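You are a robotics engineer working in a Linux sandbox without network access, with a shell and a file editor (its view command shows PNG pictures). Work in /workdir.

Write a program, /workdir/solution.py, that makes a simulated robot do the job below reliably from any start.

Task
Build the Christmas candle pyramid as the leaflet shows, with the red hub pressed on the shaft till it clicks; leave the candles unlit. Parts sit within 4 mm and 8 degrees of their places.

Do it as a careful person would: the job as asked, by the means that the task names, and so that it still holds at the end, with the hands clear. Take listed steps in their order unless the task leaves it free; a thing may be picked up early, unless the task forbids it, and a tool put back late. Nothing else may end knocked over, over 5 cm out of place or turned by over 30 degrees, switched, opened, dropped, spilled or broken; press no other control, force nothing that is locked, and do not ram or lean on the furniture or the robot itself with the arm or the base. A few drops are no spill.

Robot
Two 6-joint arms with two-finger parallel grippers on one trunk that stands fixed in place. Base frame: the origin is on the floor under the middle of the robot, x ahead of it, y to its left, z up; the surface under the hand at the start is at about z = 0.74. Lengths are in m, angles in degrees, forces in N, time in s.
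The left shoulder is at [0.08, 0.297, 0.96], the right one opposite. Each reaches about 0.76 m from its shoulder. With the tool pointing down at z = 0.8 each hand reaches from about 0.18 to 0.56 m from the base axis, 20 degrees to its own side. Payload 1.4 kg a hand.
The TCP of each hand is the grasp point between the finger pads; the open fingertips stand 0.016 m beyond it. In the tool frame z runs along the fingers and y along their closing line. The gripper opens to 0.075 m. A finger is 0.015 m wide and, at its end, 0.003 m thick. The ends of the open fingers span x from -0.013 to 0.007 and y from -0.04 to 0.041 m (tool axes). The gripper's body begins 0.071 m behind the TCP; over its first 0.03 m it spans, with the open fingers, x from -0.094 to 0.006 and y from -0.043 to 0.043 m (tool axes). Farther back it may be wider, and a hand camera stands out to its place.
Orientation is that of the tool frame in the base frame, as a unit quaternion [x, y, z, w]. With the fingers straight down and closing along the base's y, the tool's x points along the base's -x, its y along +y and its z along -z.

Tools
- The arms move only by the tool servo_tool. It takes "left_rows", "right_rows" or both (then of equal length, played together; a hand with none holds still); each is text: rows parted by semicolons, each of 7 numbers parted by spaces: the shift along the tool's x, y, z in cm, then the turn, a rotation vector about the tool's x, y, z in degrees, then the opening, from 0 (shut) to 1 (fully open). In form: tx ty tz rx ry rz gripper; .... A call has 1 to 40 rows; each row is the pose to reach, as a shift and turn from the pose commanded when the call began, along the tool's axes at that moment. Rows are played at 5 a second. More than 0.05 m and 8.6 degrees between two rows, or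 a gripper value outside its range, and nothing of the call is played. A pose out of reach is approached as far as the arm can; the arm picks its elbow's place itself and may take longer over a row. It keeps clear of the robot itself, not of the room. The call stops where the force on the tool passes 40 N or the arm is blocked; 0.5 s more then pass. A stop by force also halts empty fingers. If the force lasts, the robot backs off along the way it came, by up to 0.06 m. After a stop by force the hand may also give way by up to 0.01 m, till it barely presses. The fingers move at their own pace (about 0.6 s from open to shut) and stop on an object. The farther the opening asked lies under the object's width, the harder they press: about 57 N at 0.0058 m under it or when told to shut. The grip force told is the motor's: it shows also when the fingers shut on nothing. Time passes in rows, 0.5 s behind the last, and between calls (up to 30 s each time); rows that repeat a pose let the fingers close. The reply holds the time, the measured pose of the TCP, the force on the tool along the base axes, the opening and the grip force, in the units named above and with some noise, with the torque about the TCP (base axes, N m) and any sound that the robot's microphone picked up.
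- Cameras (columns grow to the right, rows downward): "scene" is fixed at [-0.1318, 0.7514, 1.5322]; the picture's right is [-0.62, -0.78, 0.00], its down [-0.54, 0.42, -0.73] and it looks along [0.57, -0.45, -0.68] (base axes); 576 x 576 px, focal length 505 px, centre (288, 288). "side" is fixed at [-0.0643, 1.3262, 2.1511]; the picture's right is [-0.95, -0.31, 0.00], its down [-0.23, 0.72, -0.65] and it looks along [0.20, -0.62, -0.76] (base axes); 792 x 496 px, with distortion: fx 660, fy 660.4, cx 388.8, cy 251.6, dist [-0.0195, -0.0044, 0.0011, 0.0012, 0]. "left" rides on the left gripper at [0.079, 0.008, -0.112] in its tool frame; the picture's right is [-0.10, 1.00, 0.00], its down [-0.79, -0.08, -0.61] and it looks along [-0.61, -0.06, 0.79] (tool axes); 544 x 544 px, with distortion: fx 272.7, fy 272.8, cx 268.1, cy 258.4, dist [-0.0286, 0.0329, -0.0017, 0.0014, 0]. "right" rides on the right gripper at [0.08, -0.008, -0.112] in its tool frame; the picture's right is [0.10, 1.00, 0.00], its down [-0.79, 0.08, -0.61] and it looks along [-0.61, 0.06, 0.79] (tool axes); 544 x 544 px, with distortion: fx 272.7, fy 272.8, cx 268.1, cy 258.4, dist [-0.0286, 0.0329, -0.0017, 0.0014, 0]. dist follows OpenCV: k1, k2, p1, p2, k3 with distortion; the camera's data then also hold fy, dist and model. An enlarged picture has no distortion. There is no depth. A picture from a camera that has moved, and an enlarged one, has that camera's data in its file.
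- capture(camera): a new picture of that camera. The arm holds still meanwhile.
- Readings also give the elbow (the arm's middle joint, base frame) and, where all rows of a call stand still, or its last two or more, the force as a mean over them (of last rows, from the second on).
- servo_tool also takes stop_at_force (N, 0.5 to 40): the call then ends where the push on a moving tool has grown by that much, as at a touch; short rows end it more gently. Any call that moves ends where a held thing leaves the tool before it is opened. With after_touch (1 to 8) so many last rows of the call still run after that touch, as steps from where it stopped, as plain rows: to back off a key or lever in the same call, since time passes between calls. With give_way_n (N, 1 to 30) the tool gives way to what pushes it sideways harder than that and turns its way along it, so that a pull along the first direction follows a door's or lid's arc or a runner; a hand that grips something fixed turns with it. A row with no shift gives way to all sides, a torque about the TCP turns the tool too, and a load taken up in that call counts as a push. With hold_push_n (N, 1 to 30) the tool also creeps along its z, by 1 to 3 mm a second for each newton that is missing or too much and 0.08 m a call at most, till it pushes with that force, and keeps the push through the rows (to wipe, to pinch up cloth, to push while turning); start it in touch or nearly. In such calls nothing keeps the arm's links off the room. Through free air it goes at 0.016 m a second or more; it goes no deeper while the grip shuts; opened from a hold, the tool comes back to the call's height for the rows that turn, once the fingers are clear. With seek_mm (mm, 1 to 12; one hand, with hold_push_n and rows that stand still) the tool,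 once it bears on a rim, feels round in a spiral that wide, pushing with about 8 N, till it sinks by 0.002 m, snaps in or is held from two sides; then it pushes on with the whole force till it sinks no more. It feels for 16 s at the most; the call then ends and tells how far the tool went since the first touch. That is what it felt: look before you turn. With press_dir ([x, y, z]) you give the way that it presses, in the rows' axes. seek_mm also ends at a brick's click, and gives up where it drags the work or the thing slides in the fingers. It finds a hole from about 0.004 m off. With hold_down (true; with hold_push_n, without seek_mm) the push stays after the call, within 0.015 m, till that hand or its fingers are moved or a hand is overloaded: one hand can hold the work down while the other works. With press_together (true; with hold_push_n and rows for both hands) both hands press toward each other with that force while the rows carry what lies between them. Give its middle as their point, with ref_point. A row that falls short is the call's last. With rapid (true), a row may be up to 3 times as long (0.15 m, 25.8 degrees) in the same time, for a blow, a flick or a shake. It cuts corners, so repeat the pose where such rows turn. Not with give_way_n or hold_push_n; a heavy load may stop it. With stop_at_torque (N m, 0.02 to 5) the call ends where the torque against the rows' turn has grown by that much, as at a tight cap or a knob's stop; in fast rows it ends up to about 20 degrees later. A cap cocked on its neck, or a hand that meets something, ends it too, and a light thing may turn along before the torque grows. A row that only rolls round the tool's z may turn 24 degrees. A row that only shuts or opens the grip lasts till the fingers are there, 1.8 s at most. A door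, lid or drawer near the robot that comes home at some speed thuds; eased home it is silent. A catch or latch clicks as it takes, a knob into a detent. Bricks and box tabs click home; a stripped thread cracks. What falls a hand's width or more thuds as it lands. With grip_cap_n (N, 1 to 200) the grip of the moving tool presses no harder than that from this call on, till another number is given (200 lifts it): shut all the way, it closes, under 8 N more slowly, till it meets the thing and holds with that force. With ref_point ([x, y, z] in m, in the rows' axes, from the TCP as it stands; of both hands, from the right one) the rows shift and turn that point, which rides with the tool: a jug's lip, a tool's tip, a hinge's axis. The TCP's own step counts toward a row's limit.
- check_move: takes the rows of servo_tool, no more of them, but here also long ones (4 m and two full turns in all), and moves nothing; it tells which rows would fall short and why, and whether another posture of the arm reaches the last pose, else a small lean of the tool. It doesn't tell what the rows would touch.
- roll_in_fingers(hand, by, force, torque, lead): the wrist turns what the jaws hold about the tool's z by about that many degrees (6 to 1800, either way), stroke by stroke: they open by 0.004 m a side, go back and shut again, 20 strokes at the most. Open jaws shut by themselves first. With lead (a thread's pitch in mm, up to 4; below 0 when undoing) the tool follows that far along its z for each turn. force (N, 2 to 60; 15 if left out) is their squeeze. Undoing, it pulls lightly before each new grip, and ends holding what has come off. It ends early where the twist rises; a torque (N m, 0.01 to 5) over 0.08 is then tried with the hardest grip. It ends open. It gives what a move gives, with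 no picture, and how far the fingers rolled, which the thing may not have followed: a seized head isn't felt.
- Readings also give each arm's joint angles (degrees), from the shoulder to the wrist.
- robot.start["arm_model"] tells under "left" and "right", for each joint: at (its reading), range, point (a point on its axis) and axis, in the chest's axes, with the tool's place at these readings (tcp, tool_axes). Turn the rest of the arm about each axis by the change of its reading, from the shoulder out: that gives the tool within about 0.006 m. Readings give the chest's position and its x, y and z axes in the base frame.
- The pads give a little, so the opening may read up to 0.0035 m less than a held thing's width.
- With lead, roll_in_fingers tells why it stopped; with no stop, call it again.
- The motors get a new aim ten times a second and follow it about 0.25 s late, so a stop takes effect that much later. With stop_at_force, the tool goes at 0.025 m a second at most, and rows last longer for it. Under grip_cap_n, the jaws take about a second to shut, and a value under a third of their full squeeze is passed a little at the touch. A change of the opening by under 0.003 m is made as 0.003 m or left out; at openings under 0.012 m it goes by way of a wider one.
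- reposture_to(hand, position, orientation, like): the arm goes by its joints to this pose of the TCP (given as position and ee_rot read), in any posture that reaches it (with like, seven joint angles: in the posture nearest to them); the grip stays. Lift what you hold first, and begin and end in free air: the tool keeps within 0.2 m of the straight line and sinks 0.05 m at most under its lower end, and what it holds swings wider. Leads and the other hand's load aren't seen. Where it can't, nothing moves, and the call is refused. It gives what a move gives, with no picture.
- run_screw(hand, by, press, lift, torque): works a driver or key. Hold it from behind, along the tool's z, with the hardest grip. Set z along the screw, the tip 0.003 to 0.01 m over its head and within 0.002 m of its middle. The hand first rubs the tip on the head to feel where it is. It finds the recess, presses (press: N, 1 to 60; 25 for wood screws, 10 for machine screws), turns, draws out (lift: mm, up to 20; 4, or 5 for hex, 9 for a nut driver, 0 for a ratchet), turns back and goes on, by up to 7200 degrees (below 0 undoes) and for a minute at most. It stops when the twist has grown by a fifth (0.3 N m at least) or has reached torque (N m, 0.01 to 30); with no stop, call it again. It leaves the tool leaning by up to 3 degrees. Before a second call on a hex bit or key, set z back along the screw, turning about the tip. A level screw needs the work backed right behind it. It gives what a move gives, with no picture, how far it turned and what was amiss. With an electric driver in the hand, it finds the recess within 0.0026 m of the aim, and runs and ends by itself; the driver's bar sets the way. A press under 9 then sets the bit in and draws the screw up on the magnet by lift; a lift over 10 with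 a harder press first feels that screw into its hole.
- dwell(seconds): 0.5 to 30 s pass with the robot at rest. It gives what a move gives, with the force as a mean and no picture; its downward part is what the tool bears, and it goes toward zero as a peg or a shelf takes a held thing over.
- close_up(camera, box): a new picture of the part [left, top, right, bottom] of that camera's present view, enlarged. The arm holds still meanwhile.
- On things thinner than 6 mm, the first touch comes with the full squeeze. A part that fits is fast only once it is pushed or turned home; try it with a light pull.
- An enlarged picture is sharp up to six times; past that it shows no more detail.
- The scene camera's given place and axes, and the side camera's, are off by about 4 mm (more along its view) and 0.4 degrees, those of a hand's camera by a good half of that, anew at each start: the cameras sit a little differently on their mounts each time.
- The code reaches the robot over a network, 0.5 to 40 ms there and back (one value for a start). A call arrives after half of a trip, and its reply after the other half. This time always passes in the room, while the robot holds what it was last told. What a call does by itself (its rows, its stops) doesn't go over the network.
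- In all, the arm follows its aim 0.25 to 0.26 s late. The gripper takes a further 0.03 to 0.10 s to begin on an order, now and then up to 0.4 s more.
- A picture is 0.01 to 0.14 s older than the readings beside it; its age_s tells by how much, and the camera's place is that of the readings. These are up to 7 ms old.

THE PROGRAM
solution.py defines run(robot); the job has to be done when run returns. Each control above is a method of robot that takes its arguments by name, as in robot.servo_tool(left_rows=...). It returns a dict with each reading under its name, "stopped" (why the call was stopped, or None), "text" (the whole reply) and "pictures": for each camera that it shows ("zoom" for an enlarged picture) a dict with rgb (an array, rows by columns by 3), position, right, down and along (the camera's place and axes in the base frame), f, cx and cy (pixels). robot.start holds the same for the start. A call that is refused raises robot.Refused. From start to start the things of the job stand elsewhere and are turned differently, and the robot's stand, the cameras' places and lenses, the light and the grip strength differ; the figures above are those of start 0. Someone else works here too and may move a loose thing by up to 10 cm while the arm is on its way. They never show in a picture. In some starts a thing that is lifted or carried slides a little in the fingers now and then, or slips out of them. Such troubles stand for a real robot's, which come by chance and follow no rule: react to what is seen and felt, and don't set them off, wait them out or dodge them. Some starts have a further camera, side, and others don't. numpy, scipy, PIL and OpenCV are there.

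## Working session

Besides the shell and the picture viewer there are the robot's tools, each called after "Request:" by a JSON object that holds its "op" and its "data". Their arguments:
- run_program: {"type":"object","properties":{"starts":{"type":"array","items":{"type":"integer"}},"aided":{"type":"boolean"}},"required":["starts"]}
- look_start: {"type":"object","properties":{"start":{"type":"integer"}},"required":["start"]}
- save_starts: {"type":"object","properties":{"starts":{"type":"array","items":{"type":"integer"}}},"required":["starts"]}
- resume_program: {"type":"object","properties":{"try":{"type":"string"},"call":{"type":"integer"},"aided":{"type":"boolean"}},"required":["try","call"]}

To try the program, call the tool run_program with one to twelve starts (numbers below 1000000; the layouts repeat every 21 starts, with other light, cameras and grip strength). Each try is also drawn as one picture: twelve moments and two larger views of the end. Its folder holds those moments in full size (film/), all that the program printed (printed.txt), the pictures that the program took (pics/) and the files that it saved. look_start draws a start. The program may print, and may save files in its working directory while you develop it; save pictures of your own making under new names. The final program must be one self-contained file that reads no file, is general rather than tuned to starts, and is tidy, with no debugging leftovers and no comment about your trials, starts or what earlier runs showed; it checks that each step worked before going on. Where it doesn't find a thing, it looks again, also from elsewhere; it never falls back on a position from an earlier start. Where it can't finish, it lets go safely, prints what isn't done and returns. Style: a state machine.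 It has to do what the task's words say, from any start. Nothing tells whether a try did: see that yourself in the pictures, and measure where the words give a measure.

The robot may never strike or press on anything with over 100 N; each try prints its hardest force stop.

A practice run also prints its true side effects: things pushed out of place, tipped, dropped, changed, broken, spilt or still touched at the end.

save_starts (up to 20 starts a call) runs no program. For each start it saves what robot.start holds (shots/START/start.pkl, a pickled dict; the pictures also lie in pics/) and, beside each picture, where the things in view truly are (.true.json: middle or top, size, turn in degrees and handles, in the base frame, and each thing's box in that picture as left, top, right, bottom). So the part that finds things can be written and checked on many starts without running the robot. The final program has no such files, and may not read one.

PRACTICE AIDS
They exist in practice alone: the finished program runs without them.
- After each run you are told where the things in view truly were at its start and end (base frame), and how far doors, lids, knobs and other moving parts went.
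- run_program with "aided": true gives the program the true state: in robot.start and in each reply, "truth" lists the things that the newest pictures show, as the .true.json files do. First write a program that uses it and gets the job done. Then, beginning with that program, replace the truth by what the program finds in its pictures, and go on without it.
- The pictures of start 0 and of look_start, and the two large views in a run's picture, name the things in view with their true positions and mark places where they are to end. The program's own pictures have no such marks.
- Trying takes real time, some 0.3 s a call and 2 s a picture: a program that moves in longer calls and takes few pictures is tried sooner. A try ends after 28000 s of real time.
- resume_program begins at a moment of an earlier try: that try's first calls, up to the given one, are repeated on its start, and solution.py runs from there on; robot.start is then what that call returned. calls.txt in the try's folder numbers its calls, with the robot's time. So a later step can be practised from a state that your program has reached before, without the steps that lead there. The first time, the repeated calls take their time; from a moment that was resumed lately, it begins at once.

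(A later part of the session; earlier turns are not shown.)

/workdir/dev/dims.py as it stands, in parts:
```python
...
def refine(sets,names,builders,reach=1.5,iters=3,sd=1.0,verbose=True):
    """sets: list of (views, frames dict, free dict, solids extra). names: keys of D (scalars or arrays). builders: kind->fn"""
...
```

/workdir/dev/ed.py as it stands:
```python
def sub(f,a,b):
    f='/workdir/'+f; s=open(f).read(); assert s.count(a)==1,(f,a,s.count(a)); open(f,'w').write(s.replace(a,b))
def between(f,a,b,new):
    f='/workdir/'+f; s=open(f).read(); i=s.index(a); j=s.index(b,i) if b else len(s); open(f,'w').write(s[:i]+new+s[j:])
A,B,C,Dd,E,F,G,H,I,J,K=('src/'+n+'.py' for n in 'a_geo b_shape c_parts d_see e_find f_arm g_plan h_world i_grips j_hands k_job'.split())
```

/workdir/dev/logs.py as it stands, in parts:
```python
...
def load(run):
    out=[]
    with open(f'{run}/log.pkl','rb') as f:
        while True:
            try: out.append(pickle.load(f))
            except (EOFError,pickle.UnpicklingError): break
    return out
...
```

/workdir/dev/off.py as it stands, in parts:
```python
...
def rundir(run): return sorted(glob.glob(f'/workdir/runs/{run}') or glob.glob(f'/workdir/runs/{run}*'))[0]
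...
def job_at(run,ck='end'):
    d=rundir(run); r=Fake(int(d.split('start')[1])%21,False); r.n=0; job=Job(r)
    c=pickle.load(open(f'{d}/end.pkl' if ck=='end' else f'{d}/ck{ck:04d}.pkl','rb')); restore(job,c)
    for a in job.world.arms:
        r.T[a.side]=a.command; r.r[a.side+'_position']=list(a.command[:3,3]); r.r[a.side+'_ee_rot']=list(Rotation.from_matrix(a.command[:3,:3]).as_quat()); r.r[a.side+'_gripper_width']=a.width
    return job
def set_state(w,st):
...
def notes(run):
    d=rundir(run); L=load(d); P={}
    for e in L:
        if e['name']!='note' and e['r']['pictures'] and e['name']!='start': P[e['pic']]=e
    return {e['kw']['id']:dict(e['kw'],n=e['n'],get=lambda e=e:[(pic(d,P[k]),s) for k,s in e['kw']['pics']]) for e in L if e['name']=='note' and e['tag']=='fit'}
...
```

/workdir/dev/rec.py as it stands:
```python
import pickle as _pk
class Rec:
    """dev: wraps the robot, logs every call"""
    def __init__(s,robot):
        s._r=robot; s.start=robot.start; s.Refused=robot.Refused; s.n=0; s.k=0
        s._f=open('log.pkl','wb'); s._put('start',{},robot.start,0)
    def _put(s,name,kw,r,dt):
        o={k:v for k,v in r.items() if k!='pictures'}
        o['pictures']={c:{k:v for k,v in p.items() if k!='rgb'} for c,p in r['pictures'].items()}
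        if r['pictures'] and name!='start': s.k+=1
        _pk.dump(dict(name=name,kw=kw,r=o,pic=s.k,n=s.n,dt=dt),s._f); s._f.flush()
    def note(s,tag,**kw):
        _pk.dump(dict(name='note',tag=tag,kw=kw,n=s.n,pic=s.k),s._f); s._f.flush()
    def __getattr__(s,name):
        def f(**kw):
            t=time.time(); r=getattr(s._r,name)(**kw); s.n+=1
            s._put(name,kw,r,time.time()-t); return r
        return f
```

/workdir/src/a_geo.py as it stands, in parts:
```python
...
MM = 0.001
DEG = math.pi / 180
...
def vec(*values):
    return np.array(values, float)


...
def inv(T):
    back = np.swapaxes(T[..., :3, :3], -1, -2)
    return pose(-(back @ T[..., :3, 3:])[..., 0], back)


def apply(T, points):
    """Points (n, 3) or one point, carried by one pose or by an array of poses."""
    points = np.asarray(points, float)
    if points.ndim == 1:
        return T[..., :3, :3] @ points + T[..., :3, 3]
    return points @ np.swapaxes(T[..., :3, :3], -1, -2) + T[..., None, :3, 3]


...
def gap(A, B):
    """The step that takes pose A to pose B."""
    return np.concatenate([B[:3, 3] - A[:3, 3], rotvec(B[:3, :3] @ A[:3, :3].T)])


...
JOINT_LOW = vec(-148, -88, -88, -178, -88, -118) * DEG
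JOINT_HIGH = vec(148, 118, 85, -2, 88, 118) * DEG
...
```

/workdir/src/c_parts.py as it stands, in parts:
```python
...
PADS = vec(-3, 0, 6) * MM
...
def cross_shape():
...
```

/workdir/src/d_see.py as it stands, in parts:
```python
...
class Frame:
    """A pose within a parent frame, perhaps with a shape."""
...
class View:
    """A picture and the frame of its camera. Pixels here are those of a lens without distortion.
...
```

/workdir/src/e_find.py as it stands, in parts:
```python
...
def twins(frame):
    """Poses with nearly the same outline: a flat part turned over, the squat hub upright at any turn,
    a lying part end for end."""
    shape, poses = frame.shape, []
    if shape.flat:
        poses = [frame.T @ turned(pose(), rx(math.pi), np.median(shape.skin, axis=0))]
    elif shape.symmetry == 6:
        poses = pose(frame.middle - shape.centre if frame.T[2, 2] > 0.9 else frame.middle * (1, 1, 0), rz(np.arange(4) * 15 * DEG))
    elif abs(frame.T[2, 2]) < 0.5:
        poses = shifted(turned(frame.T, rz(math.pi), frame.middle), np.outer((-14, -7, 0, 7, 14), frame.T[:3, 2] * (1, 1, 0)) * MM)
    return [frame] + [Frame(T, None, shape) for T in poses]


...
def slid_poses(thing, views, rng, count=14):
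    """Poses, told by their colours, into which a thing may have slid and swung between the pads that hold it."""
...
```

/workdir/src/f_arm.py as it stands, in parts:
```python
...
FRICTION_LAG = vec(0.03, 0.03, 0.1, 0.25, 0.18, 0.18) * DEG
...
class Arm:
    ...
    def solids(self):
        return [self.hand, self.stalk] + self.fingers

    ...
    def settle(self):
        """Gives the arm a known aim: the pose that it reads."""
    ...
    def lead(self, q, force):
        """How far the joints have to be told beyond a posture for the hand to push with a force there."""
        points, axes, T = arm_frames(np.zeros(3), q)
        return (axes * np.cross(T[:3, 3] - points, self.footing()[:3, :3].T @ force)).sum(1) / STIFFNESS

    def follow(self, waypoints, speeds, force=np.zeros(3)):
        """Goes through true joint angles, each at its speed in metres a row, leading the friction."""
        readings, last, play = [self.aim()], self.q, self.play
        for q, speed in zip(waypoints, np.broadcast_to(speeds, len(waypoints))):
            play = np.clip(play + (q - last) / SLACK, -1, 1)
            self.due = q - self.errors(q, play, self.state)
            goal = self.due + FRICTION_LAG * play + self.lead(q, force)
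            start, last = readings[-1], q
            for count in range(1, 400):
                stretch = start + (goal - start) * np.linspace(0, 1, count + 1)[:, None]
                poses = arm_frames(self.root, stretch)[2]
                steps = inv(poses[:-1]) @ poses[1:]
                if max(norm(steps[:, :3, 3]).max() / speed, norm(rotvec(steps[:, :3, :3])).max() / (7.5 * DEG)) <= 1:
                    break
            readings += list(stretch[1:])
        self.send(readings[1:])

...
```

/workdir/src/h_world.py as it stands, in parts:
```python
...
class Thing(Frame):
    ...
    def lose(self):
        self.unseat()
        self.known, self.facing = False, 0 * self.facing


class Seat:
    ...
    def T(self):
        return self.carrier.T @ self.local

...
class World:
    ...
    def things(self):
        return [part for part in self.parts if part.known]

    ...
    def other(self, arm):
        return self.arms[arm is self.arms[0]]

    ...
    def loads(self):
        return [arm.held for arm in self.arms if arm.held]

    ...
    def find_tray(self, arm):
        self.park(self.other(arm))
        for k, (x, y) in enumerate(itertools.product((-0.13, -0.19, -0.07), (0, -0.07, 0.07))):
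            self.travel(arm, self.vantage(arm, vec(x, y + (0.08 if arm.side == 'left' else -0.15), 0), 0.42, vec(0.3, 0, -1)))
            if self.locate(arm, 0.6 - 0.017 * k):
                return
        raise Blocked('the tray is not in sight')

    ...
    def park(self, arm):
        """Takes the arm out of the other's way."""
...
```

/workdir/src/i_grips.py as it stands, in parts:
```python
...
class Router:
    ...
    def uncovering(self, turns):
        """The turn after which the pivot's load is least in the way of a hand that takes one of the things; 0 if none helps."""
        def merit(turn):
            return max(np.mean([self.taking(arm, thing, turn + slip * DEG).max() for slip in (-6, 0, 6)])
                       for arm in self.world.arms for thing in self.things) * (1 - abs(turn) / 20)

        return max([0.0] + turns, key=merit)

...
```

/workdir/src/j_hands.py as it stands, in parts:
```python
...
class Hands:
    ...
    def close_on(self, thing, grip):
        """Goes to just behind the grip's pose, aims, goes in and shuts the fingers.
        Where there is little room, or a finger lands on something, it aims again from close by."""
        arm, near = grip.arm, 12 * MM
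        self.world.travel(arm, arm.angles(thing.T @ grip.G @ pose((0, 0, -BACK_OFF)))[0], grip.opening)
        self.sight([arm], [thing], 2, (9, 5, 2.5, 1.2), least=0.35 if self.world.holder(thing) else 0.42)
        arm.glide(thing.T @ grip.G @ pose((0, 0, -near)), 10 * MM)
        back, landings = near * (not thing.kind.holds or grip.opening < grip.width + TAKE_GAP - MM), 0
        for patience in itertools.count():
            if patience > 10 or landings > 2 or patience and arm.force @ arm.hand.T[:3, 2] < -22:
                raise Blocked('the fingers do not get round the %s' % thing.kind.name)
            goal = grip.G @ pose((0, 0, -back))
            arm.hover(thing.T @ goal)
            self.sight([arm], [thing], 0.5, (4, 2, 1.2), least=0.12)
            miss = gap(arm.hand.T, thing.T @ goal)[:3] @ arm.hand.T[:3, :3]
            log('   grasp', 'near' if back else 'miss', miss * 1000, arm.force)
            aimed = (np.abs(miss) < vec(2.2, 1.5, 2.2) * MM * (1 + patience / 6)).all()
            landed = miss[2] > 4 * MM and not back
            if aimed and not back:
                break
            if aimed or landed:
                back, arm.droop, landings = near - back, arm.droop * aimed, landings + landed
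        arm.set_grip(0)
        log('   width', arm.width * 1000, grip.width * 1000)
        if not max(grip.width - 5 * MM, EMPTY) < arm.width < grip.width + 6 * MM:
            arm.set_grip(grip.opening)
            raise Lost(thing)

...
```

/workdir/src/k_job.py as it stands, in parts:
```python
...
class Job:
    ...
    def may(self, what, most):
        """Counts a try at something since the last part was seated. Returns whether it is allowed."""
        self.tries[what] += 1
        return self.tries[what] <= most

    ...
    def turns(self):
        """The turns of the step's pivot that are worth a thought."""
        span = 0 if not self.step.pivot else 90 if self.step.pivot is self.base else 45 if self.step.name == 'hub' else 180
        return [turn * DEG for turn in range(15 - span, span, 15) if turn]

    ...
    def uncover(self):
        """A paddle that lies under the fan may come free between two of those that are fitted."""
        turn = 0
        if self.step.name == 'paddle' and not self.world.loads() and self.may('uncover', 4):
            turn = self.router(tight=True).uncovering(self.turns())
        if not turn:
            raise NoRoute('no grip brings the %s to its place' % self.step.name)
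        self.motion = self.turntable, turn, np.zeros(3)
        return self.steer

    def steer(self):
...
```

```bash
cd /workdir/dev; export OMP_NUM_THREADS=1 OPENBLAS_NUM_THREADS=1; cat > /tmp/e.py <<'E'
from ed import *
sub(F,'''        """Goes through true joint angles, each at its speed in metres a row, leading the friction."""''',
'''        """Goes through true joint angles, each at its speed in metres a row, leading the friction.
        No joint is told beyond its limit, as the robot would then change its aim without a word."""''')
sub(F,"            goal = self.due + FRICTION_LAG * play + self.lead(q, force)\n",
"            goal = np.clip(self.due + FRICTION_LAG * play + self.lead(q, force), JOINT_LOW + 0.4 * DEG, JOINT_HIGH - 0.4 * DEG)\n")
sub(H,'''        self.park(self.other(arm))
        for spot, slant, spin in stations:''','''        self.park(self.other(arm))
        self.other(arm).settle()
        for spot, slant, spin in stations:''')
sub(J,"aimed = (np.abs(miss) < vec(2.2, 1.5, 2.2) * MM * (1 + patience / 6)).all()","aimed = (np.abs(miss) < (vec(2.2, 1.5, 2.2) + vec(0.37, 0.45, 0.37) * patience) * MM).all()")
sub(E,'''a flat part turned over, the squat hub''','''a flat part or the cross turned over, the squat hub''')
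sub(E,"    if shape.flat:\n        poses = [frame.T @ turned","    if shape.flat or shape.symmetry == 4 and frame.T[2, 2] < 0:\n        poses = [frame.T @ turned")
sub(K,'''        """A paddle that lies under the fan may come free between two of those that are fitted."""
        turn = 0
        if self.step.name == 'paddle' and not self.world.loads() and self.may('uncover', 4):
            turn = self.router(tight=True).uncovering(self.turns())
        if not turn:
''','''        """A paddle that lies under the fan may come free between two of those that are fitted.
        A part for which there is still no grip may have been mistaken, and is searched for anew."""
        router, turn = self.router(tight=True), 0
        if self.step.name == 'paddle' and not router.holder and self.may('uncover', 4):
            turn = router.uncovering(self.turns())
        if not turn:
            if not router.holder and not self.may('trust', 2):
                router.things[0].lose()
''')
E
PYTHONPATH=$PYTHONPATH:/workdir/dev python3 /tmp/e.py; sed -n '/def park/,/def outlooks/p' ../src/h_world.py | head -3; cat fake.py | head -60; python3 - <<'E'
from off import *
print(np.median(cross_shape().skin,axis=0))
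E
```

```text
    def park(self, arm):
        """Takes the arm out of the other's way."""
        side = np.sign(arm.root[1])
# dev: a kinematic stand-in for the robot, to try the logic offline
import pickle, numpy as np
from scipy.spatial.transform import Rotation as R_
class Fake:
    class Refused(Exception): pass
    def __init__(s,n,truth=True):
        import json
        s.start=pickle.load(open(f'/workdir/shots/{n}/start.pkl','rb')); s.r={k:v for k,v in s.start.items() if k!='pictures'}
        if truth:
            from truths import things
            s.start['truth']=things(n)
        s.T={h:s._pose(h) for h in('left','right')}; s.T0=dict(s.T); s.held=dict(left=0,right=0); s.rows=0; s.calls=0; s.pics=0
    def _pose(s,h):
        T=np.eye(4); T[:3,3]=s.r[h+'_position']; T[:3,:3]=R_.from_quat(s.r[h+'_ee_rot']).as_matrix(); return T
    def servo_tool(s,**kw):
        s.calls+=1
        for h in('left','right'):
            if h+'_rows' in kw:
                rows=np.array([[float(v) for v in r.split()] for r in kw[h+'_rows'].split(';')]); s.rows+=len(rows)
                assert len(rows)<=40
                S=np.eye(4); S[:3,3]=rows[-1,:3]/100; S[:3,:3]=R_.from_rotvec(np.radians(rows[-1,3:6])).as_matrix(); s.T[h]=s.T[h]@S
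                s.r[h+'_position']=list(s.T[h][:3,3]); s.r[h+'_ee_rot']=list(R_.from_matrix(s.T[h][:3,:3]).as_quat()); s.r[h+'_gripper_width']=rows[-1,6]*.075 or s.held[h]
        return dict(s.r,pictures={},stopped=None,text='')
    def dwell(s,**kw): return dict(s.r,pictures={},stopped=None)
    def reposture_to(s,**kw): return dict(s.r,pictures={},stopped=None,time_s=0)
    def _pic(s,camera):
        p=dict(s.start['pictures'][camera]); s.pics+=1
        if camera in s.T:
            M=s.T[camera]@np.linalg.inv(s.T0[camera])
            p['position']=M[:3,:3]@p['position']+M[:3,3]
            for k in('right','down','along'): p[k]=M[:3,:3]@p[k]
        p['rgb']=np.zeros_like(p['rgb']); return p
    def capture(s,camera): return dict(pictures={camera:s._pic(camera)},stopped=None)
    def close_up(s,camera,box): return dict(pictures={'zoom':s._pic(camera)},stopped=None)
[0.   0.   0.01]
```

```bash
cd /workdir/dev; export OMP_NUM_THREADS=1 OPENBLAS_NUM_THREADS=1; cat logs.py; cat > t17.py <<'E'
from off import *
import off,sys
run,look=sys.argv[1],int(sys.argv[2]); d=rundir(run); N=notes(run); n=N[look]
job=job_at(run,43); w=job.world
L=load(d); P={e['pic']:e for e in L if e['name']!='note' and e['r']['pictures'] and e['name']!='start'}
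im=cv2.imread(f'{d}/look{look:03d}.jpg')[:,:,::-1]; H=im.shape[0]
set_state(w,n['after']); arm={a.side:a for a in w.arms}
views=[View(dict(next(iter(P[k]['r']['pictures'].values())),rgb=np.ascontiguousarray(im[:,i*H:(i+1)*H])),arm[s].camera,arm[s].gain) for i,(k,s) in enumerate(n['pics'])]
thing=w.loads()[0]; solids=[s for s in w.solids() if s is not thing]
if __name__=='__main__':
  for seed in range(3):
    rng=np.random.default_rng(seed); t=time.time()
    frames=[Frame(T,None,thing.shape) for T in slid_poses(thing,views,rng)]
    g0=[gap(thing.local,inv(thing.parent.T)@f.T)/vec(MM,MM,MM,DEG,DEG,DEG) for f in frames]
    marks=[refine(f,views,solids,3,(9,5,2.5),False) for f in frames]
    for k in np.argsort([-m[1] for m in marks])[:4]: print(seed,k,np.array(marks[k]),g0[k],gap(thing.local,inv(thing.parent.T)@frames[k].T)/vec(MM,MM,MM,DEG,DEG,DEG),'pads at',apply(inv(frames[k].T)@thing.parent.T,PADS)*1000)
    print(time.time()-t)
E
python3 t17.py 040_start128 20
```

```text
import pickle, glob, os, functools, numpy as np, cv2
def load(run):
    out=[]
    with open(f'{run}/log.pkl','rb') as f:
        while True:
            try: out.append(pickle.load(f))
            except (EOFError,pickle.UnpicklingError): break
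    return out
@functools.lru_cache(None)
def numbers(run):
    return sorted({int(os.path.basename(f).split('_')[0]) for f in glob.glob(f'{run}/pics/*.png')})
def picfile(run,e,cam=None):
    cam=cam or list(e['r']['pictures'])[0]
    return f"{run}/pics/{numbers(run)[e['pic']]:03d}_{cam}.png"
def pic(run,e,cam=None):
    cam=cam or list(e['r']['pictures'])[0]
    p=dict(e['r']['pictures'][cam])
    p['rgb']=cv2.imread(picfile(run,e,cam))[:,:,::-1].copy()
    return p
0 9 [0.88 7.26] [ 77.05   0.   -79.28  -0.    53.87   0.  ] [ 82.92  -0.69 -89.52   0.31  51.81  -0.17] pads at [  7.48   0.05 151.38]
0 1 [0.88 7.24] [  73.21   -0.   -118.81    0.     67.35   -0.  ] [ 82.99  -0.71 -89.53   0.68  51.77  -0.04] pads at [  7.6    0.09 151.44]
0 6 [0.57 0.35] [  61.72    0.   -103.3     0.     60.55    0.  ] [ 68.59  -0.6  -88.67   0.24  51.95  -0.14] pads at [  7.34   0.12 137.04]
0 8 [ 0.55 -0.11] [ 60.02   0.   -81.9    0.    52.25  -0.  ] [ 63.    -0.59 -88.87  -0.43  52.51  -0.41] pads at [  6.66   0.03 131.56]
0.9781301021575928
1 6 [ 0.54 -0.13] [ 61.94   0.   -92.66   0.    59.76   0.  ] [ 62.95  -0.64 -87.82  -0.41  51.59  -0.42] pads at [  7.74   0.02 131.31]
1 5 [ 0.53 -0.38] [ 57.62  -0.   -93.8    0.    55.71  -0.  ] [ 62.09  -0.67 -88.52  -0.91  52.26  -0.67] pads at [  6.96  -0.11 130.59]
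1 8 [ 0.25 -6.82] [-110.88   -0.    -46.87    0.   -100.62    0.  ] [-116.02    0.06  -63.35   -0.43 -118.      0.02] pads at [-4.52  0.05 48.91]
1 7 [ 0.1 -8.6] [  24.49    0.   -154.37    0.     89.22   -0.  ] [  33.36   -2.36 -145.26    0.02   83.88   -2.97] pads at [  0.19  -3.57 125.18]
1.0016117095947266
2 12 [0.59 0.8 ] [ 67.26  -0.   -74.78  -0.    50.88   0.  ] [ 70.55  -0.52 -88.89   2.06  52.11   0.64] pads at [  7.02   0.39 139.04]
2 7 [ 0.39 -3.43] [ 80.02   0.   -53.65   0.    42.36  -0.  ] [ 77.51   4.37 -46.89  -3.75  37.33  -0.23] pads at [  1.99  -0.39 147.1 ]
2 8 [ 0.13 -7.93] [-115.1    -0.    -83.69    0.    -78.15    0.  ] [-113.94    1.79  -82.79   -2.39  -76.46    0.21] pads at [-44.99  -1.39  16.43]
2 2 [ 0.12 -8.15] [  42.28   -0.   -150.79   -0.     86.63    0.  ] [  53.24   -4.5  -139.17   -0.24   76.07   -4.45] pads at [  2.31  -5.3  138.57]
0.9874296188354492
```

```bash
cd /workdir; ls; ls src dev; wc -l src/*; cat dev/mk.sh; cat dev/all.sh; cat dev/t17.py
```

```text
__pycache__
dev
pics
runs
shots
solution.py
src
start0
tmp
dev:
all.sh
base.py
calls.py
cq.py
cq2.py
d.sh
dims.py
dry.py
e1.py
e2.py
e3.py
e4.py
e5.py
ed.py
expG.py
expH.py
fake.py
fr.py
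fr2.py
gapsr.py
glances.py
holds.py
hook.py
jq.py
lifts.py
lk.py
lm.py
logs.py
meet.py
mk.sh
mm.py
mont.py
o1.py
off.py
old
ortho.py
proj.py
puts.py
q.py
q2.py
reach_list.py
rec.py
replay.py
slides.py
sv.py
t1.py
t10.py
t11.py
t12.py
t13.py
t14.py
t15.py
t16.py
t17.py
t2.py
t3.py
t4.py
t5.py
t6.py
t7.py
t8.py
t9.py
top.py
truths.py
why.py
world.py
x_settle.py
zoom.py

src:
a_geo.py
b_shape.py
c_parts.py
d_see.py
e_find.py
f_arm.py
g_plan.py
h_world.py
i_grips.py
j_hands.py
k_job.py
   186 src/a_geo.py
   217 src/b_shape.py
   118 src/c_parts.py
   322 src/d_see.py
   279 src/e_find.py
   267 src/f_arm.py
   156 src/g_plan.py
   411 src/h_world.py
   291 src/i_grips.py
   401 src/j_hands.py
   343 src/k_job.py
  2991 total
#!/bin/bash
# dev build: sources, hooks and extra lines; mk.sh [-s STOP] [-r RUN CALL] [files]
cd /workdir; X=""
while [[ $1 == -* ]]; do case $1 in
 -s) X+="STOP_AT='$2'"$'\n'; shift 2;;
 -r) X+=$(python3 - <<P
import pickle,base64,glob
c=pickle.load(open(glob.glob('runs/$2*/ck%04d.pkl'%$3)[0],'rb')); c['pictures']={s:dict(a['lens']) for s,a in zip(('left','right'),c['arms'])}
print('RESUME=%r'%base64.b64encode(pickle.dumps(c)))
P
)$'\n'; shift 3;;
esac; done
(cat src/*.py dev/rec.py dev/hook.py; echo "$X"; cat /dev/null "$@") > solution.py; python3 -m py_compile solution.py
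#!/bin/bash
cd /workdir/dev; export OMP_NUM_THREADS=1 OPENBLAS_NUM_THREADS=1
(python3 dry.py ${A:-0 2 4 6 8 10 12 14 16 18 20} > ../tmp/o1 2>&1 & python3 dry.py ${B:-1 3 5 7 9 11 13 15 17 19} > ../tmp/o2 2>&1; wait); sort -n ../tmp/o1 ../tmp/o2 | cut -c1-190
from off import *
import off,sys
run,look=sys.argv[1],int(sys.argv[2]); d=rundir(run); N=notes(run); n=N[look]
job=job_at(run,43); w=job.world
L=load(d); P={e['pic']:e for e in L if e['name']!='note' and e['r']['pictures'] and e['name']!='start'}
im=cv2.imread(f'{d}/look{look:03d}.jpg')[:,:,::-1]; H=im.shape[0]
set_state(w,n['after']); arm={a.side:a for a in w.arms}
views=[View(dict(next(iter(P[k]['r']['pictures'].values())),rgb=np.ascontiguousarray(im[:,i*H:(i+1)*H])),arm[s].camera,arm[s].gain) for i,(k,s) in enumerate(n['pics'])]
thing=w.loads()[0]; solids=[s for s in w.solids() if s is not thing]
if __name__=='__main__':
  for seed in range(3):
    rng=np.random.default_rng(seed); t=time.time()
    frames=[Frame(T,None,thing.shape) for T in slid_poses(thing,views,rng)]
    g0=[gap(thing.local,inv(thing.parent.T)@f.T)/vec(MM,MM,MM,DEG,DEG,DEG) for f in frames]
    marks=[refine(f,views,solids,3,(9,5,2.5),False) for f in frames]
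    for k in np.argsort([-m[1] for m in marks])[:4]: print(seed,k,np.array(marks[k]),g0[k],gap(thing.local,inv(thing.parent.T)@frames[k].T)/vec(MM,MM,MM,DEG,DEG,DEG),'pads at',apply(inv(frames[k].T)@thing.parent.T,PADS)*1000)
    print(time.time()-t)
```

```bash
cd /workdir; cat src/j_hands.py
```

```text
# ---------------------------------------------------------------------------------------------
# Handling: each step is aimed and checked through the hands' cameras.
# ---------------------------------------------------------------------------------------------

HOVER = 5 * MM
STUCK = 11.5


class Lost(Exception):
    """A thing is not where it was believed to be."""

    def __init__(self, thing):
        super().__init__('the %s is not where it was' % thing.kind.name)
        self.thing = thing


def resting(scale):
    """How a thing may slide and turn on what it lies on."""
    return spread(vec(1, 1, 0.2) * scale, vec(0.15, 0.15, 1) * scale)


def in_hand(thing, scale):
    """How a thing may shift and swing between the pads, in the tool's axes."""
    lever = np.eye(6)
    lever[:3, 3:] = np.cross(thing.local[:3, 3], np.eye(3))
    return lever @ spread(vec(2, 0.5, 2) * scale, vec(1.5, 4, 1.5) * scale) @ lever.T


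def play(thing, scale):
    """How a thing may have moved, and each of the parts that carry it."""
    noises = {}
    for part in thing.chain():
        if isinstance(part, Thing):
            if part.parent is None:
                noises[part] = resting(scale) if part.kind.holds else spread(vec(1, 1, 0) * scale, vec(0, 0, 0.6) * scale)
            elif isinstance(part.parent, Thing):
                noises[part] = spread(vec(0.3, 0.3, 0.15) * scale, vec(0.6, 0.6, 0 if part.fast else 4 if part.kind.round else 2) * scale)
            else:
                noises[part] = in_hand(part, scale / 2)
    return noises


def stirred(T, radius, count):
    """Poses on a level spiral out from T, and T again."""
    return [shifted(T, polar(radius * math.sqrt(k / count), k * 1.1)) for k in range(count + 1)] + [T]


class Hands:
    def __init__(self, world):
        self.world = world

    def sight(self, eyes, things, scale, reaches, spot=None, wide=2, least=0.42, content=0.62):
        """Measures things, and what carries them, in enlarged pictures of a spot from each of the eyes and whole
        ones from so many of them. Unless it is content with their support, it searches wider.
        Raises Lost for one that has less than the least. A carrier vouches for what is hidden on or behind it,
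        and a round one shows its turn by what it carries."""
        spot = spot or (things[0].middle, things[0].shape.radius * 1.15 + 5 * MM)
        views = [arm.snap() for arm in eyes[:wide]] + [arm.snap(*spot) for arm in eyes]
        loose = things + [rider for rider in self.world.things if rider.parent in things and rider.parent.kind.round]

        def support(fit, thing):
            share, count = fit.support(thing)
            if count >= 40:
                return share
            return support(fit, thing.parent) if thing.seat else share * (count >= 20) if len(things) == 1 else 1

        def attempt(scale, reaches):
            fit = self.world.match(eyes, views, {part: noise for thing in loose for part, noise in play(thing, scale).items()}, reaches)
            shares = [support(fit, thing) for thing in things]
            return min(shares), things[np.argmin(shares)], fit

        share, weakest, fit = attempt(scale, reaches)
        if share < content:
            wider = attempt(7, (20, 12, 6, *reaches[-2:]))
            if wider[0] > max(share + 0.12, 0.55):
                share, weakest, fit = wider
        if share < least:
            raise Lost(weakest)
        self.world.accept(fit)
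        return views

    def face(self, thing, views):
        """Finds out which way the snowman faces, or which side of a paddle is up."""
        solids = [solid for solid in self.world.solids() if solid is not thing]
        if thing.kind.name == 'snowman':
            thing.facing = respin(thing, thing.facing + spin_scores(thing.T, thing.shape.spots, views, solids + [thing]))
            log('   facing', '%.1f' % thing.facing.max(), '%.1f' % thing.facing[12:-12].max(), 'yaw %.0f' % (yaw_of(thing.T) / DEG))
        elif thing.shape.flat:
            own, twin = twins(Frame(thing.T, None, thing.shape))
            merits = [refine(frame, views, solids, 1, (4, 2, 1.2))[1] for frame in (own, twin)]
            log('   twin', np.array(merits))
            if merits[1] > merits[0] + 1:
                thing.local = thing.local @ inv(thing.T) @ twin.T

    def try_swings(self, thing, views):
        """A stepped outline nearly fits at a wrong swing between the pads, too. Takes another that fits clearly better."""
        start, covariance, results = thing.local, thing.covariance, []
        for swing in (0, -12, 12):
            thing.local = turned(start, ry(swing * DEG), PADS)
            fit = Fit(views, [thing], self.world.solids(), {thing: in_hand(thing, 1)}, (4, 2, 1.2))
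            share = fit.support(thing)[0]
            results.append((share, thing.local, fit.spread(thing)) if swing else (max(share + 0.07, 0.6), start, covariance))
        _, thing.local, thing.covariance = max(results, key=operator.itemgetter(0))
        if thing.local is not start: log('   swung', [round(r[0], 2) for r in results], gap(start, thing.local) / vec(MM, MM, MM, DEG, DEG, DEG))  # dev

    def study(self, thing):
        """Looks at the snowman from one side after another till it is clear which way it faces."""
        for k in range(4):
            if thing.facing[0] - max(thing.facing[12:-12].max(), 0) > 4:
                break
            toward = -thing.T[:3, 0] - 0.5 * EZ + self.world.rng.normal(0, 0.2 * k, 3)
            with contextlib.suppress(NoWay):
                self.face(thing, self.sight([self.world.go_to_see(thing, toward)], [thing], 1, (8, 4, 2, 1.2)))

    def examine(self, thing):
        """Whether a close look, from one side or another, shows a thing about where it is believed to be."""
        inward = unit(thing.chain()[-1].middle - thing.middle + 5 * MM * EX) * (1, 1, 0)
        for k in range(4):
            with contextlib.suppress(Lost, NoWay):
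                arm = self.world.go_to_see(thing, inward + vec(0.5, 0, -0.8) + self.world.rng.normal(0, 0.3 * k, 3))
                self.face(thing, self.sight([arm], [thing], 2, (7, 4, 2, 1.2), least=0.5))
                if thing.kind.name == 'snowman':
                    self.study(thing)
                return True
        return False

    def close_on(self, thing, grip):
        """Goes to just behind the grip's pose, aims, goes in and shuts the fingers.
        Where there is little room, or a finger lands on something, it aims again from close by."""
        arm, near = grip.arm, 12 * MM
        self.world.travel(arm, arm.angles(thing.T @ grip.G @ pose((0, 0, -BACK_OFF)))[0], grip.opening)
        self.sight([arm], [thing], 2, (9, 5, 2.5, 1.2), least=0.35 if self.world.holder(thing) else 0.42)
        arm.glide(thing.T @ grip.G @ pose((0, 0, -near)), 10 * MM)
        back, landings = near * (not thing.kind.holds or grip.opening < grip.width + TAKE_GAP - MM), 0
        for patience in itertools.count():
            if patience > 10 or landings > 2 or patience and arm.force @ arm.hand.T[:3, 2] < -22:
                raise Blocked('the fingers do not get round the %s' % thing.kind.name)
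            goal = grip.G @ pose((0, 0, -back))
            arm.hover(thing.T @ goal)
            self.sight([arm], [thing], 0.5, (4, 2, 1.2), least=0.12)
            miss = gap(arm.hand.T, thing.T @ goal)[:3] @ arm.hand.T[:3, :3]
            log('   grasp', 'near' if back else 'miss', miss * 1000, arm.force)
            aimed = (np.abs(miss) < (vec(2.2, 1.5, 2.2) + vec(0.37, 0.45, 0.37) * patience) * MM).all()
            landed = miss[2] > 4 * MM and not back
            if aimed and not back:
                break
            if aimed or landed:
                back, arm.droop, landings = near - back, arm.droop * aimed, landings + landed
        arm.set_grip(0)
        log('   width', arm.width * 1000, grip.width * 1000)
        if not max(grip.width - 5 * MM, EMPTY) < arm.width < grip.width + 6 * MM:
            arm.set_grip(grip.opening)
            raise Lost(thing)

    def hold(self, arm, thing):
        thing.attach(arm.hand, spread(0.5, 0.5))
        thing.local = inv(thing.kind.squared(inv(thing.local), arm.width))
        arm.held, thing.seat, thing.facing = thing, None, thing.facing * 0.6

    def open(self, arm):
        arm.held = None
        arm.set_grip(arm.width + LEAVE_GAP + 2 * MM)

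    def ways_out(self, arm):
        """Poses a little way off, the freest first."""
        T = arm.hand.T
        ways = unit(vec(*filter(any, itertools.product((-1, 0, 1), repeat=3)))) @ T[:3, :3].T
        poses = shifted(T, ways * np.linspace(0.25, 1, 4)[:, None, None] * BACK_OFF)
        q, room = arm.angles(poses)
        clear = self.world.space(arm).clearance(q, arm.width, arm.load()).reshape(room.shape)
        merit = 2 * clear.min(0) + clear[-1] + 10 * MM * ways @ (EZ if arm.held else -T[:3, 2]) + np.minimum(room[-1], 0)
        return poses[-1, np.argsort(-merit)[:5]]

    def withdraw(self, arm, T, speed):
        """Goes to a pose or, if that is out of reach, some other way into the open."""
        try:
            arm.glide(T, speed)
        except (NoWay, Short) as trouble:
            log('   withdraw', repr(trouble))
            for T in self.ways_out(arm):
                with contextlib.suppress(NoWay, Short):
                    arm.glide(T, speed)
                    return arm.settle()
            raise

    def back_off(self, arm):
        self.withdraw(arm, arm.hand.T @ pose((0, 0, -BACK_OFF)), 8 * MM)

    def lift(self, arm):
        """Raises the hand till what it holds is clear of all else."""
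        T = shifted(arm.hand.T, np.outer((25, 35, 45, 55, 65), EZ) * MM)
        q, room = arm.angles(T)
        clear = self.world.space(arm).clearance(q, arm.width, arm.load())
        self.withdraw(arm, T[np.argmax((room > 0) & (clear > 2 * MM))], 6 * MM)

    def glance(self, arm):
        """Measures the held thing with the hand's own camera. The fingers may hide too much of it,
        unless it is a paddle that isn't seen edge-on."""
        if arm.width < EMPTY:
            raise Lost(arm.held)
        try:
            self.face(arm.held, self.sight([arm], [arm.held], 2, (7, 4, 2, 1.2), least=0.6))
        except Lost:
            arm.held.covariance = arm.held.covariance + in_hand(arm.held, 1)
            if arm.held.shape.flat and arm.width > THIN:
                raise

    def take(self, thing, grip):
        arm = grip.arm
        self.world.park(self.world.other(arm))
        self.close_on(thing, grip)
        T = arm.hand.T
        self.hold(arm, thing)
        self.lift(arm)
        log('   lifted', arm.force)
        if arm.force[2] < -STUCK:
            arm.glide(T, 4 * MM)
            thing.unseat()
            self.open(arm)
            raise Blocked('the %s is stuck' % thing.kind.name)
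        self.glance(arm)

    def hand_over(self, thing, grip, posture):
        world, taker = self.world, grip.arm
        giver = world.other(taker)
        world.park(taker)
        world.travel(giver, posture)
        self.glance(giver)
        self.close_on(thing, grip)
        self.hold(taker, thing)
        self.open(giver)
        self.back_off(giver)
        self.glance(taker)
        world.park(giver)

    def measure(self, eyes, seat, scale, reaches, strain=0.0, wide=1):
        """How far the held thing is off a seat's axis and above its floor."""
        arm, thing = eyes[0], eyes[0].held
        spot = (seat.T[:3, 3] + EZ * seat.depth + thing.middle) / 2, max(50 * MM, 0.85 * thing.shape.radius)
        arm.strain, sunk = strain, -seat.miss(thing)[2] < seat.depth - 5 * MM
        try:
            views = self.sight(eyes, [thing, seat.carrier], scale, reaches, spot, wide, 0.3, 0.42 if sunk else 0.62)
        finally:
            arm.strain = 0.0
        if wide > 1:
            self.face(thing, views)
        if len(eyes) > 1 and not strain and thing.kind.name in ('tree', 'snowman'):
            self.try_swings(thing, views)
        miss = seat.miss(thing)
        log('   at', (miss[:3] + EZ * seat.depth) * 1000, miss[3:] / DEG, 'short', arm.shortfall() * 1000, arm.force)
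        return norm(miss[:2]), -miss[2]

    def oversee(self, arm, seat, afresh=False):
        """Brings the other hand's camera to see the held thing over a seat, and measures. Returns the arms that see."""
        mouth = seat.T[:3, 3] + EZ * seat.depth
        eyes = self.world.watch(arm, mouth + np.vstack([with_z(ring(12 * MM, 4), z * MM) for z in (2, 20)]), [arm.held], afresh)
        log('   eyes', len(eyes), [unit(mouth - eye.camera.T[:3, 3]) for eye in eyes], norm(mouth - eyes[-1].camera.T[:3, 3]))
        self.measure(eyes, seat, 2, (8, 4, 2, 1.2), wide=2)
        return eyes

    def insert(self, eyes, seat):
        """Lines the held thing up over a seat, feels for the hole and lowers the thing into it.
        After some misses it looks from another side. Returns the arms that see."""
        arm, thing = eyes[0], eyes[0].held

        def over(height):
            return shifted(seat.goal(thing), EZ * height) @ inv(thing.local)

        for attempt in range(8):
            if attempt in (3, 6):
                eyes = self.oversee(arm, seat, afresh=True)
            for _ in range(3):
                arm.hover(over(seat.depth + HOVER))
                if self.measure(eyes, seat, 0.5, (4, 2, 1))[0] < 2.2 * MM:
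                    break
            arm.creep([over(seat.depth + MM)] + stirred(over(seat.depth - 3.5 * MM), min(1.5 + attempt / 2, 3) * MM, 6 + 2 * attempt))
            aside, height = self.measure(eyes, seat, 0.6, (4, 2, 1), 0.3)
            stalls = 0
            while height > seat.slack and stalls < 3:
                if height > seat.depth - 1.5 * MM and (aside > 1.1 * MM or stalls):
                    break
                before, push = height, 2 * stalls + 1.5 * (seat.slack < 2 * MM)
                arm.creep(stirred(over(max(height - (4 if stalls else 9) * MM, 0)), MM, 5), push)
                aside, height = self.measure(eyes, seat, 0.7, (5, 2.5, 1.2), push / 6)
                stalls += height > before - 1.5 * MM
            if height <= seat.slack + 1.2 * MM * (stalls > 2):
                return eyes
            arm.creep([shifted(arm.hand.T, EZ * (seat.depth + 2 * HOVER - height))])
        raise Blocked('it does not go in')

    def put(self, arm, seats, T):
        """Brings the held thing through some guides into the last of the seats, where the hand's pose will be T."""
        world, thing, seat = self.world, arm.held, seats[-1]
        world.park(world.other(arm))
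        world.travel(arm, arm.angles(shifted(T, (seats[0].T - seat.T)[:3, 3] + EZ * (seats[0].depth + 15 * MM)))[0])
        eyes = self.oversee(arm, seats[0])
        if norm(seats[0].miss(thing)[3:]) > 20 * DEG:
            return
        for stage in seats:
            eyes = self.insert(eyes, stage)
        arm.creep([arm.hand.T])
        thing.attach(seat.carrier, spread(0.8, 1.5))
        thing.seat, thing.facing = seat, thing.facing * 0.3
        self.open(arm)
        self.back_off(arm)
        self.face(thing, self.sight(eyes, [thing, seat.carrier], 1.5, (5, 2.5, 1.2), content=0.42))
        log('   final', seat.miss(thing) / vec(MM, MM, MM, DEG, DEG, DEG), 'at', thing.local[:3, 3] * 1000)

    def press(self, thing, grip):
        """Presses a thing straight down, harder and harder, till it clicks."""
        arm = grip.arm
        self.world.park(self.world.other(arm))
        self.close_on(thing, grip)
        T, clicks = arm.hand.T, arm.clicks
        T = shifted(T, EZ * min(thing.seat.miss(thing)[2], 0))
        log('   press', arm.side, 'lead', arm.lead(arm.q, -EZ * 25) / DEG, 'miss', thing.seat.miss(thing)[:3] * 1000)
        for push in np.linspace(0, MOST_PUSH, 11)[1:]:
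            clicked = arm.clicks > clicks
            arm.creep([T, T], push)
            log('   push', push, 'defl', (arm.aim() - arm.reading) / DEG, 'force', arm.force, 'short', arm.shortfall() * 1000)
            if clicked or arm.clicks > clicks and arm.force[2] > 28:
                break
        arm.creep([T])
        self.open(arm)
        self.back_off(arm)
        self.sight([arm], [thing], 2, (7, 4, 2, 1.2))
        log('   pressed', thing.seat.miss(thing) / vec(MM, MM, MM, DEG, DEG, DEG), 'at', thing.local[:3, 3] * 1000, 'base', thing.chain()[-1].T[:3, 3] * 1000)

    def steer(self, handle, carrier, grip, turn, shift):
        """Turns and shifts a carrier by a handle: itself or a part that sits on it."""
        arm = grip.arm
        self.world.park(self.world.other(arm))
        self.close_on(handle, grip)
        start, parent = arm.hand.T, carrier.parent
        shares = np.linspace(0, 1, 2 + int(max(abs(turn) / (5 * DEG), norm(shift) / (5 * MM))))[1:]
        goals, lead = np.array([steering(carrier, turn * share, shift * share) @ start for share in shares]), np.zeros(3)
        try:
            arm.follow(arm.angles(goals)[0], 8 * MM)
            for _ in range(3):
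                lag = (goals[-1] - arm.hand.T)[:3, 3] * (1, 1, 0)
                log('   lag', lag * 1000, arm.force)
                if norm(lag) > 5 * MM and norm(lead + lag) < 40 * MM and arm.angles(shifted(goals[-1], lead + lag))[1] > 0:
                    lead = lead + lag
                    arm.glide(shifted(goals[-1], lead), 6 * MM)
            if lead.any():
                arm.creep([arm.hand.T])
        finally:
            motion = arm.hand.T @ inv(start)
            drift = (apply(motion, carrier.T[:3, 3]) - carrier.T[:3, 3]) * (1, 1, 0)
            T = steering(carrier, yaw_of(motion), drift * (parent is None)) @ carrier.T
            carrier.local = T if parent is None else inv(parent.T) @ T
        log('   steered', yaw_of(motion) / DEG, drift * 1000, arm.force)
        self.open(arm)
        self.back_off(arm)
        self.sight([arm], [handle], 3, (12, 7, 3.5, 1.5))

    # ----- after a trouble

    def get_free(self, trouble=None):
        """Finds out what the hands still hold. An empty one opens and backs off; then a full one rises."""
        world, stopped = self.world, isinstance(trouble, Stopped)
        reply = world.arms[0].robot.dwell(seconds=1)
        for arm in world.arms:
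            arm.take_in(reply)
            arm.droop, arm.command = np.zeros(3), arm.read_pose(reply) if stopped else arm.command
            if arm.held and (arm.width < EMPTY or '(%s hand): the held thing left' % arm.side in str(trouble)):
                arm.held.lose()
                arm.held = None
        for arm in sorted(world.arms, key=lambda arm: bool(arm.held)):
            if not arm.held and not arm.grip:
                self.open(arm)
            with contextlib.suppress(NoWay, Short):
                if world.space(arm).clearance(arm.q, arm.width, arm.load()) < 6 * MM:
                    self.lift(arm) if arm.held else self.back_off(arm)
            if stopped:
                arm.settle()

    def regain(self, arm):
        """Finds the held thing, however it has slid between the pads. Returns whether it did."""
        world, thing, pads = self.world, arm.held, arm.hand.T[:3, 3]
        eyes = world.watch(arm, pads + with_z(ring(25 * MM, 4), -20 * MM), [thing])
        views = world.look(eyes, pads - EZ * 0.4 * thing.shape.radius, 1.6 * thing.shape.radius, (9, 5, 2.5))[0]
        frames = [Frame(T, None, thing.shape) for T in slid_poses(thing, views, world.rng)]
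        frame, share = best_fit(frames, views, [solid for solid in world.solids() if solid is not thing], 3, (9, 5, 2.5), False)
        log('   regain', '%.2f' % share, gap(thing.T, frame.T) / vec(MM, MM, MM, DEG, DEG, DEG))
        if share < 0.5:
            return False
        thing.local, thing.covariance, thing.facing = inv(arm.hand.T) @ frame.T, spread(1.5, 2), thing.facing * 0.6
        return True

    def lay_down(self, arm):
        world, thing = self.world, arm.held
        world.park(world.other(arm))
        T = resting_pose(world, arm)
        world.travel(arm, arm.angles(shifted(T, EZ * 20 * MM))[0])
        arm.glide(T, 4 * MM)
        thing.unseat()
        self.open(arm)
        self.back_off(arm)
```

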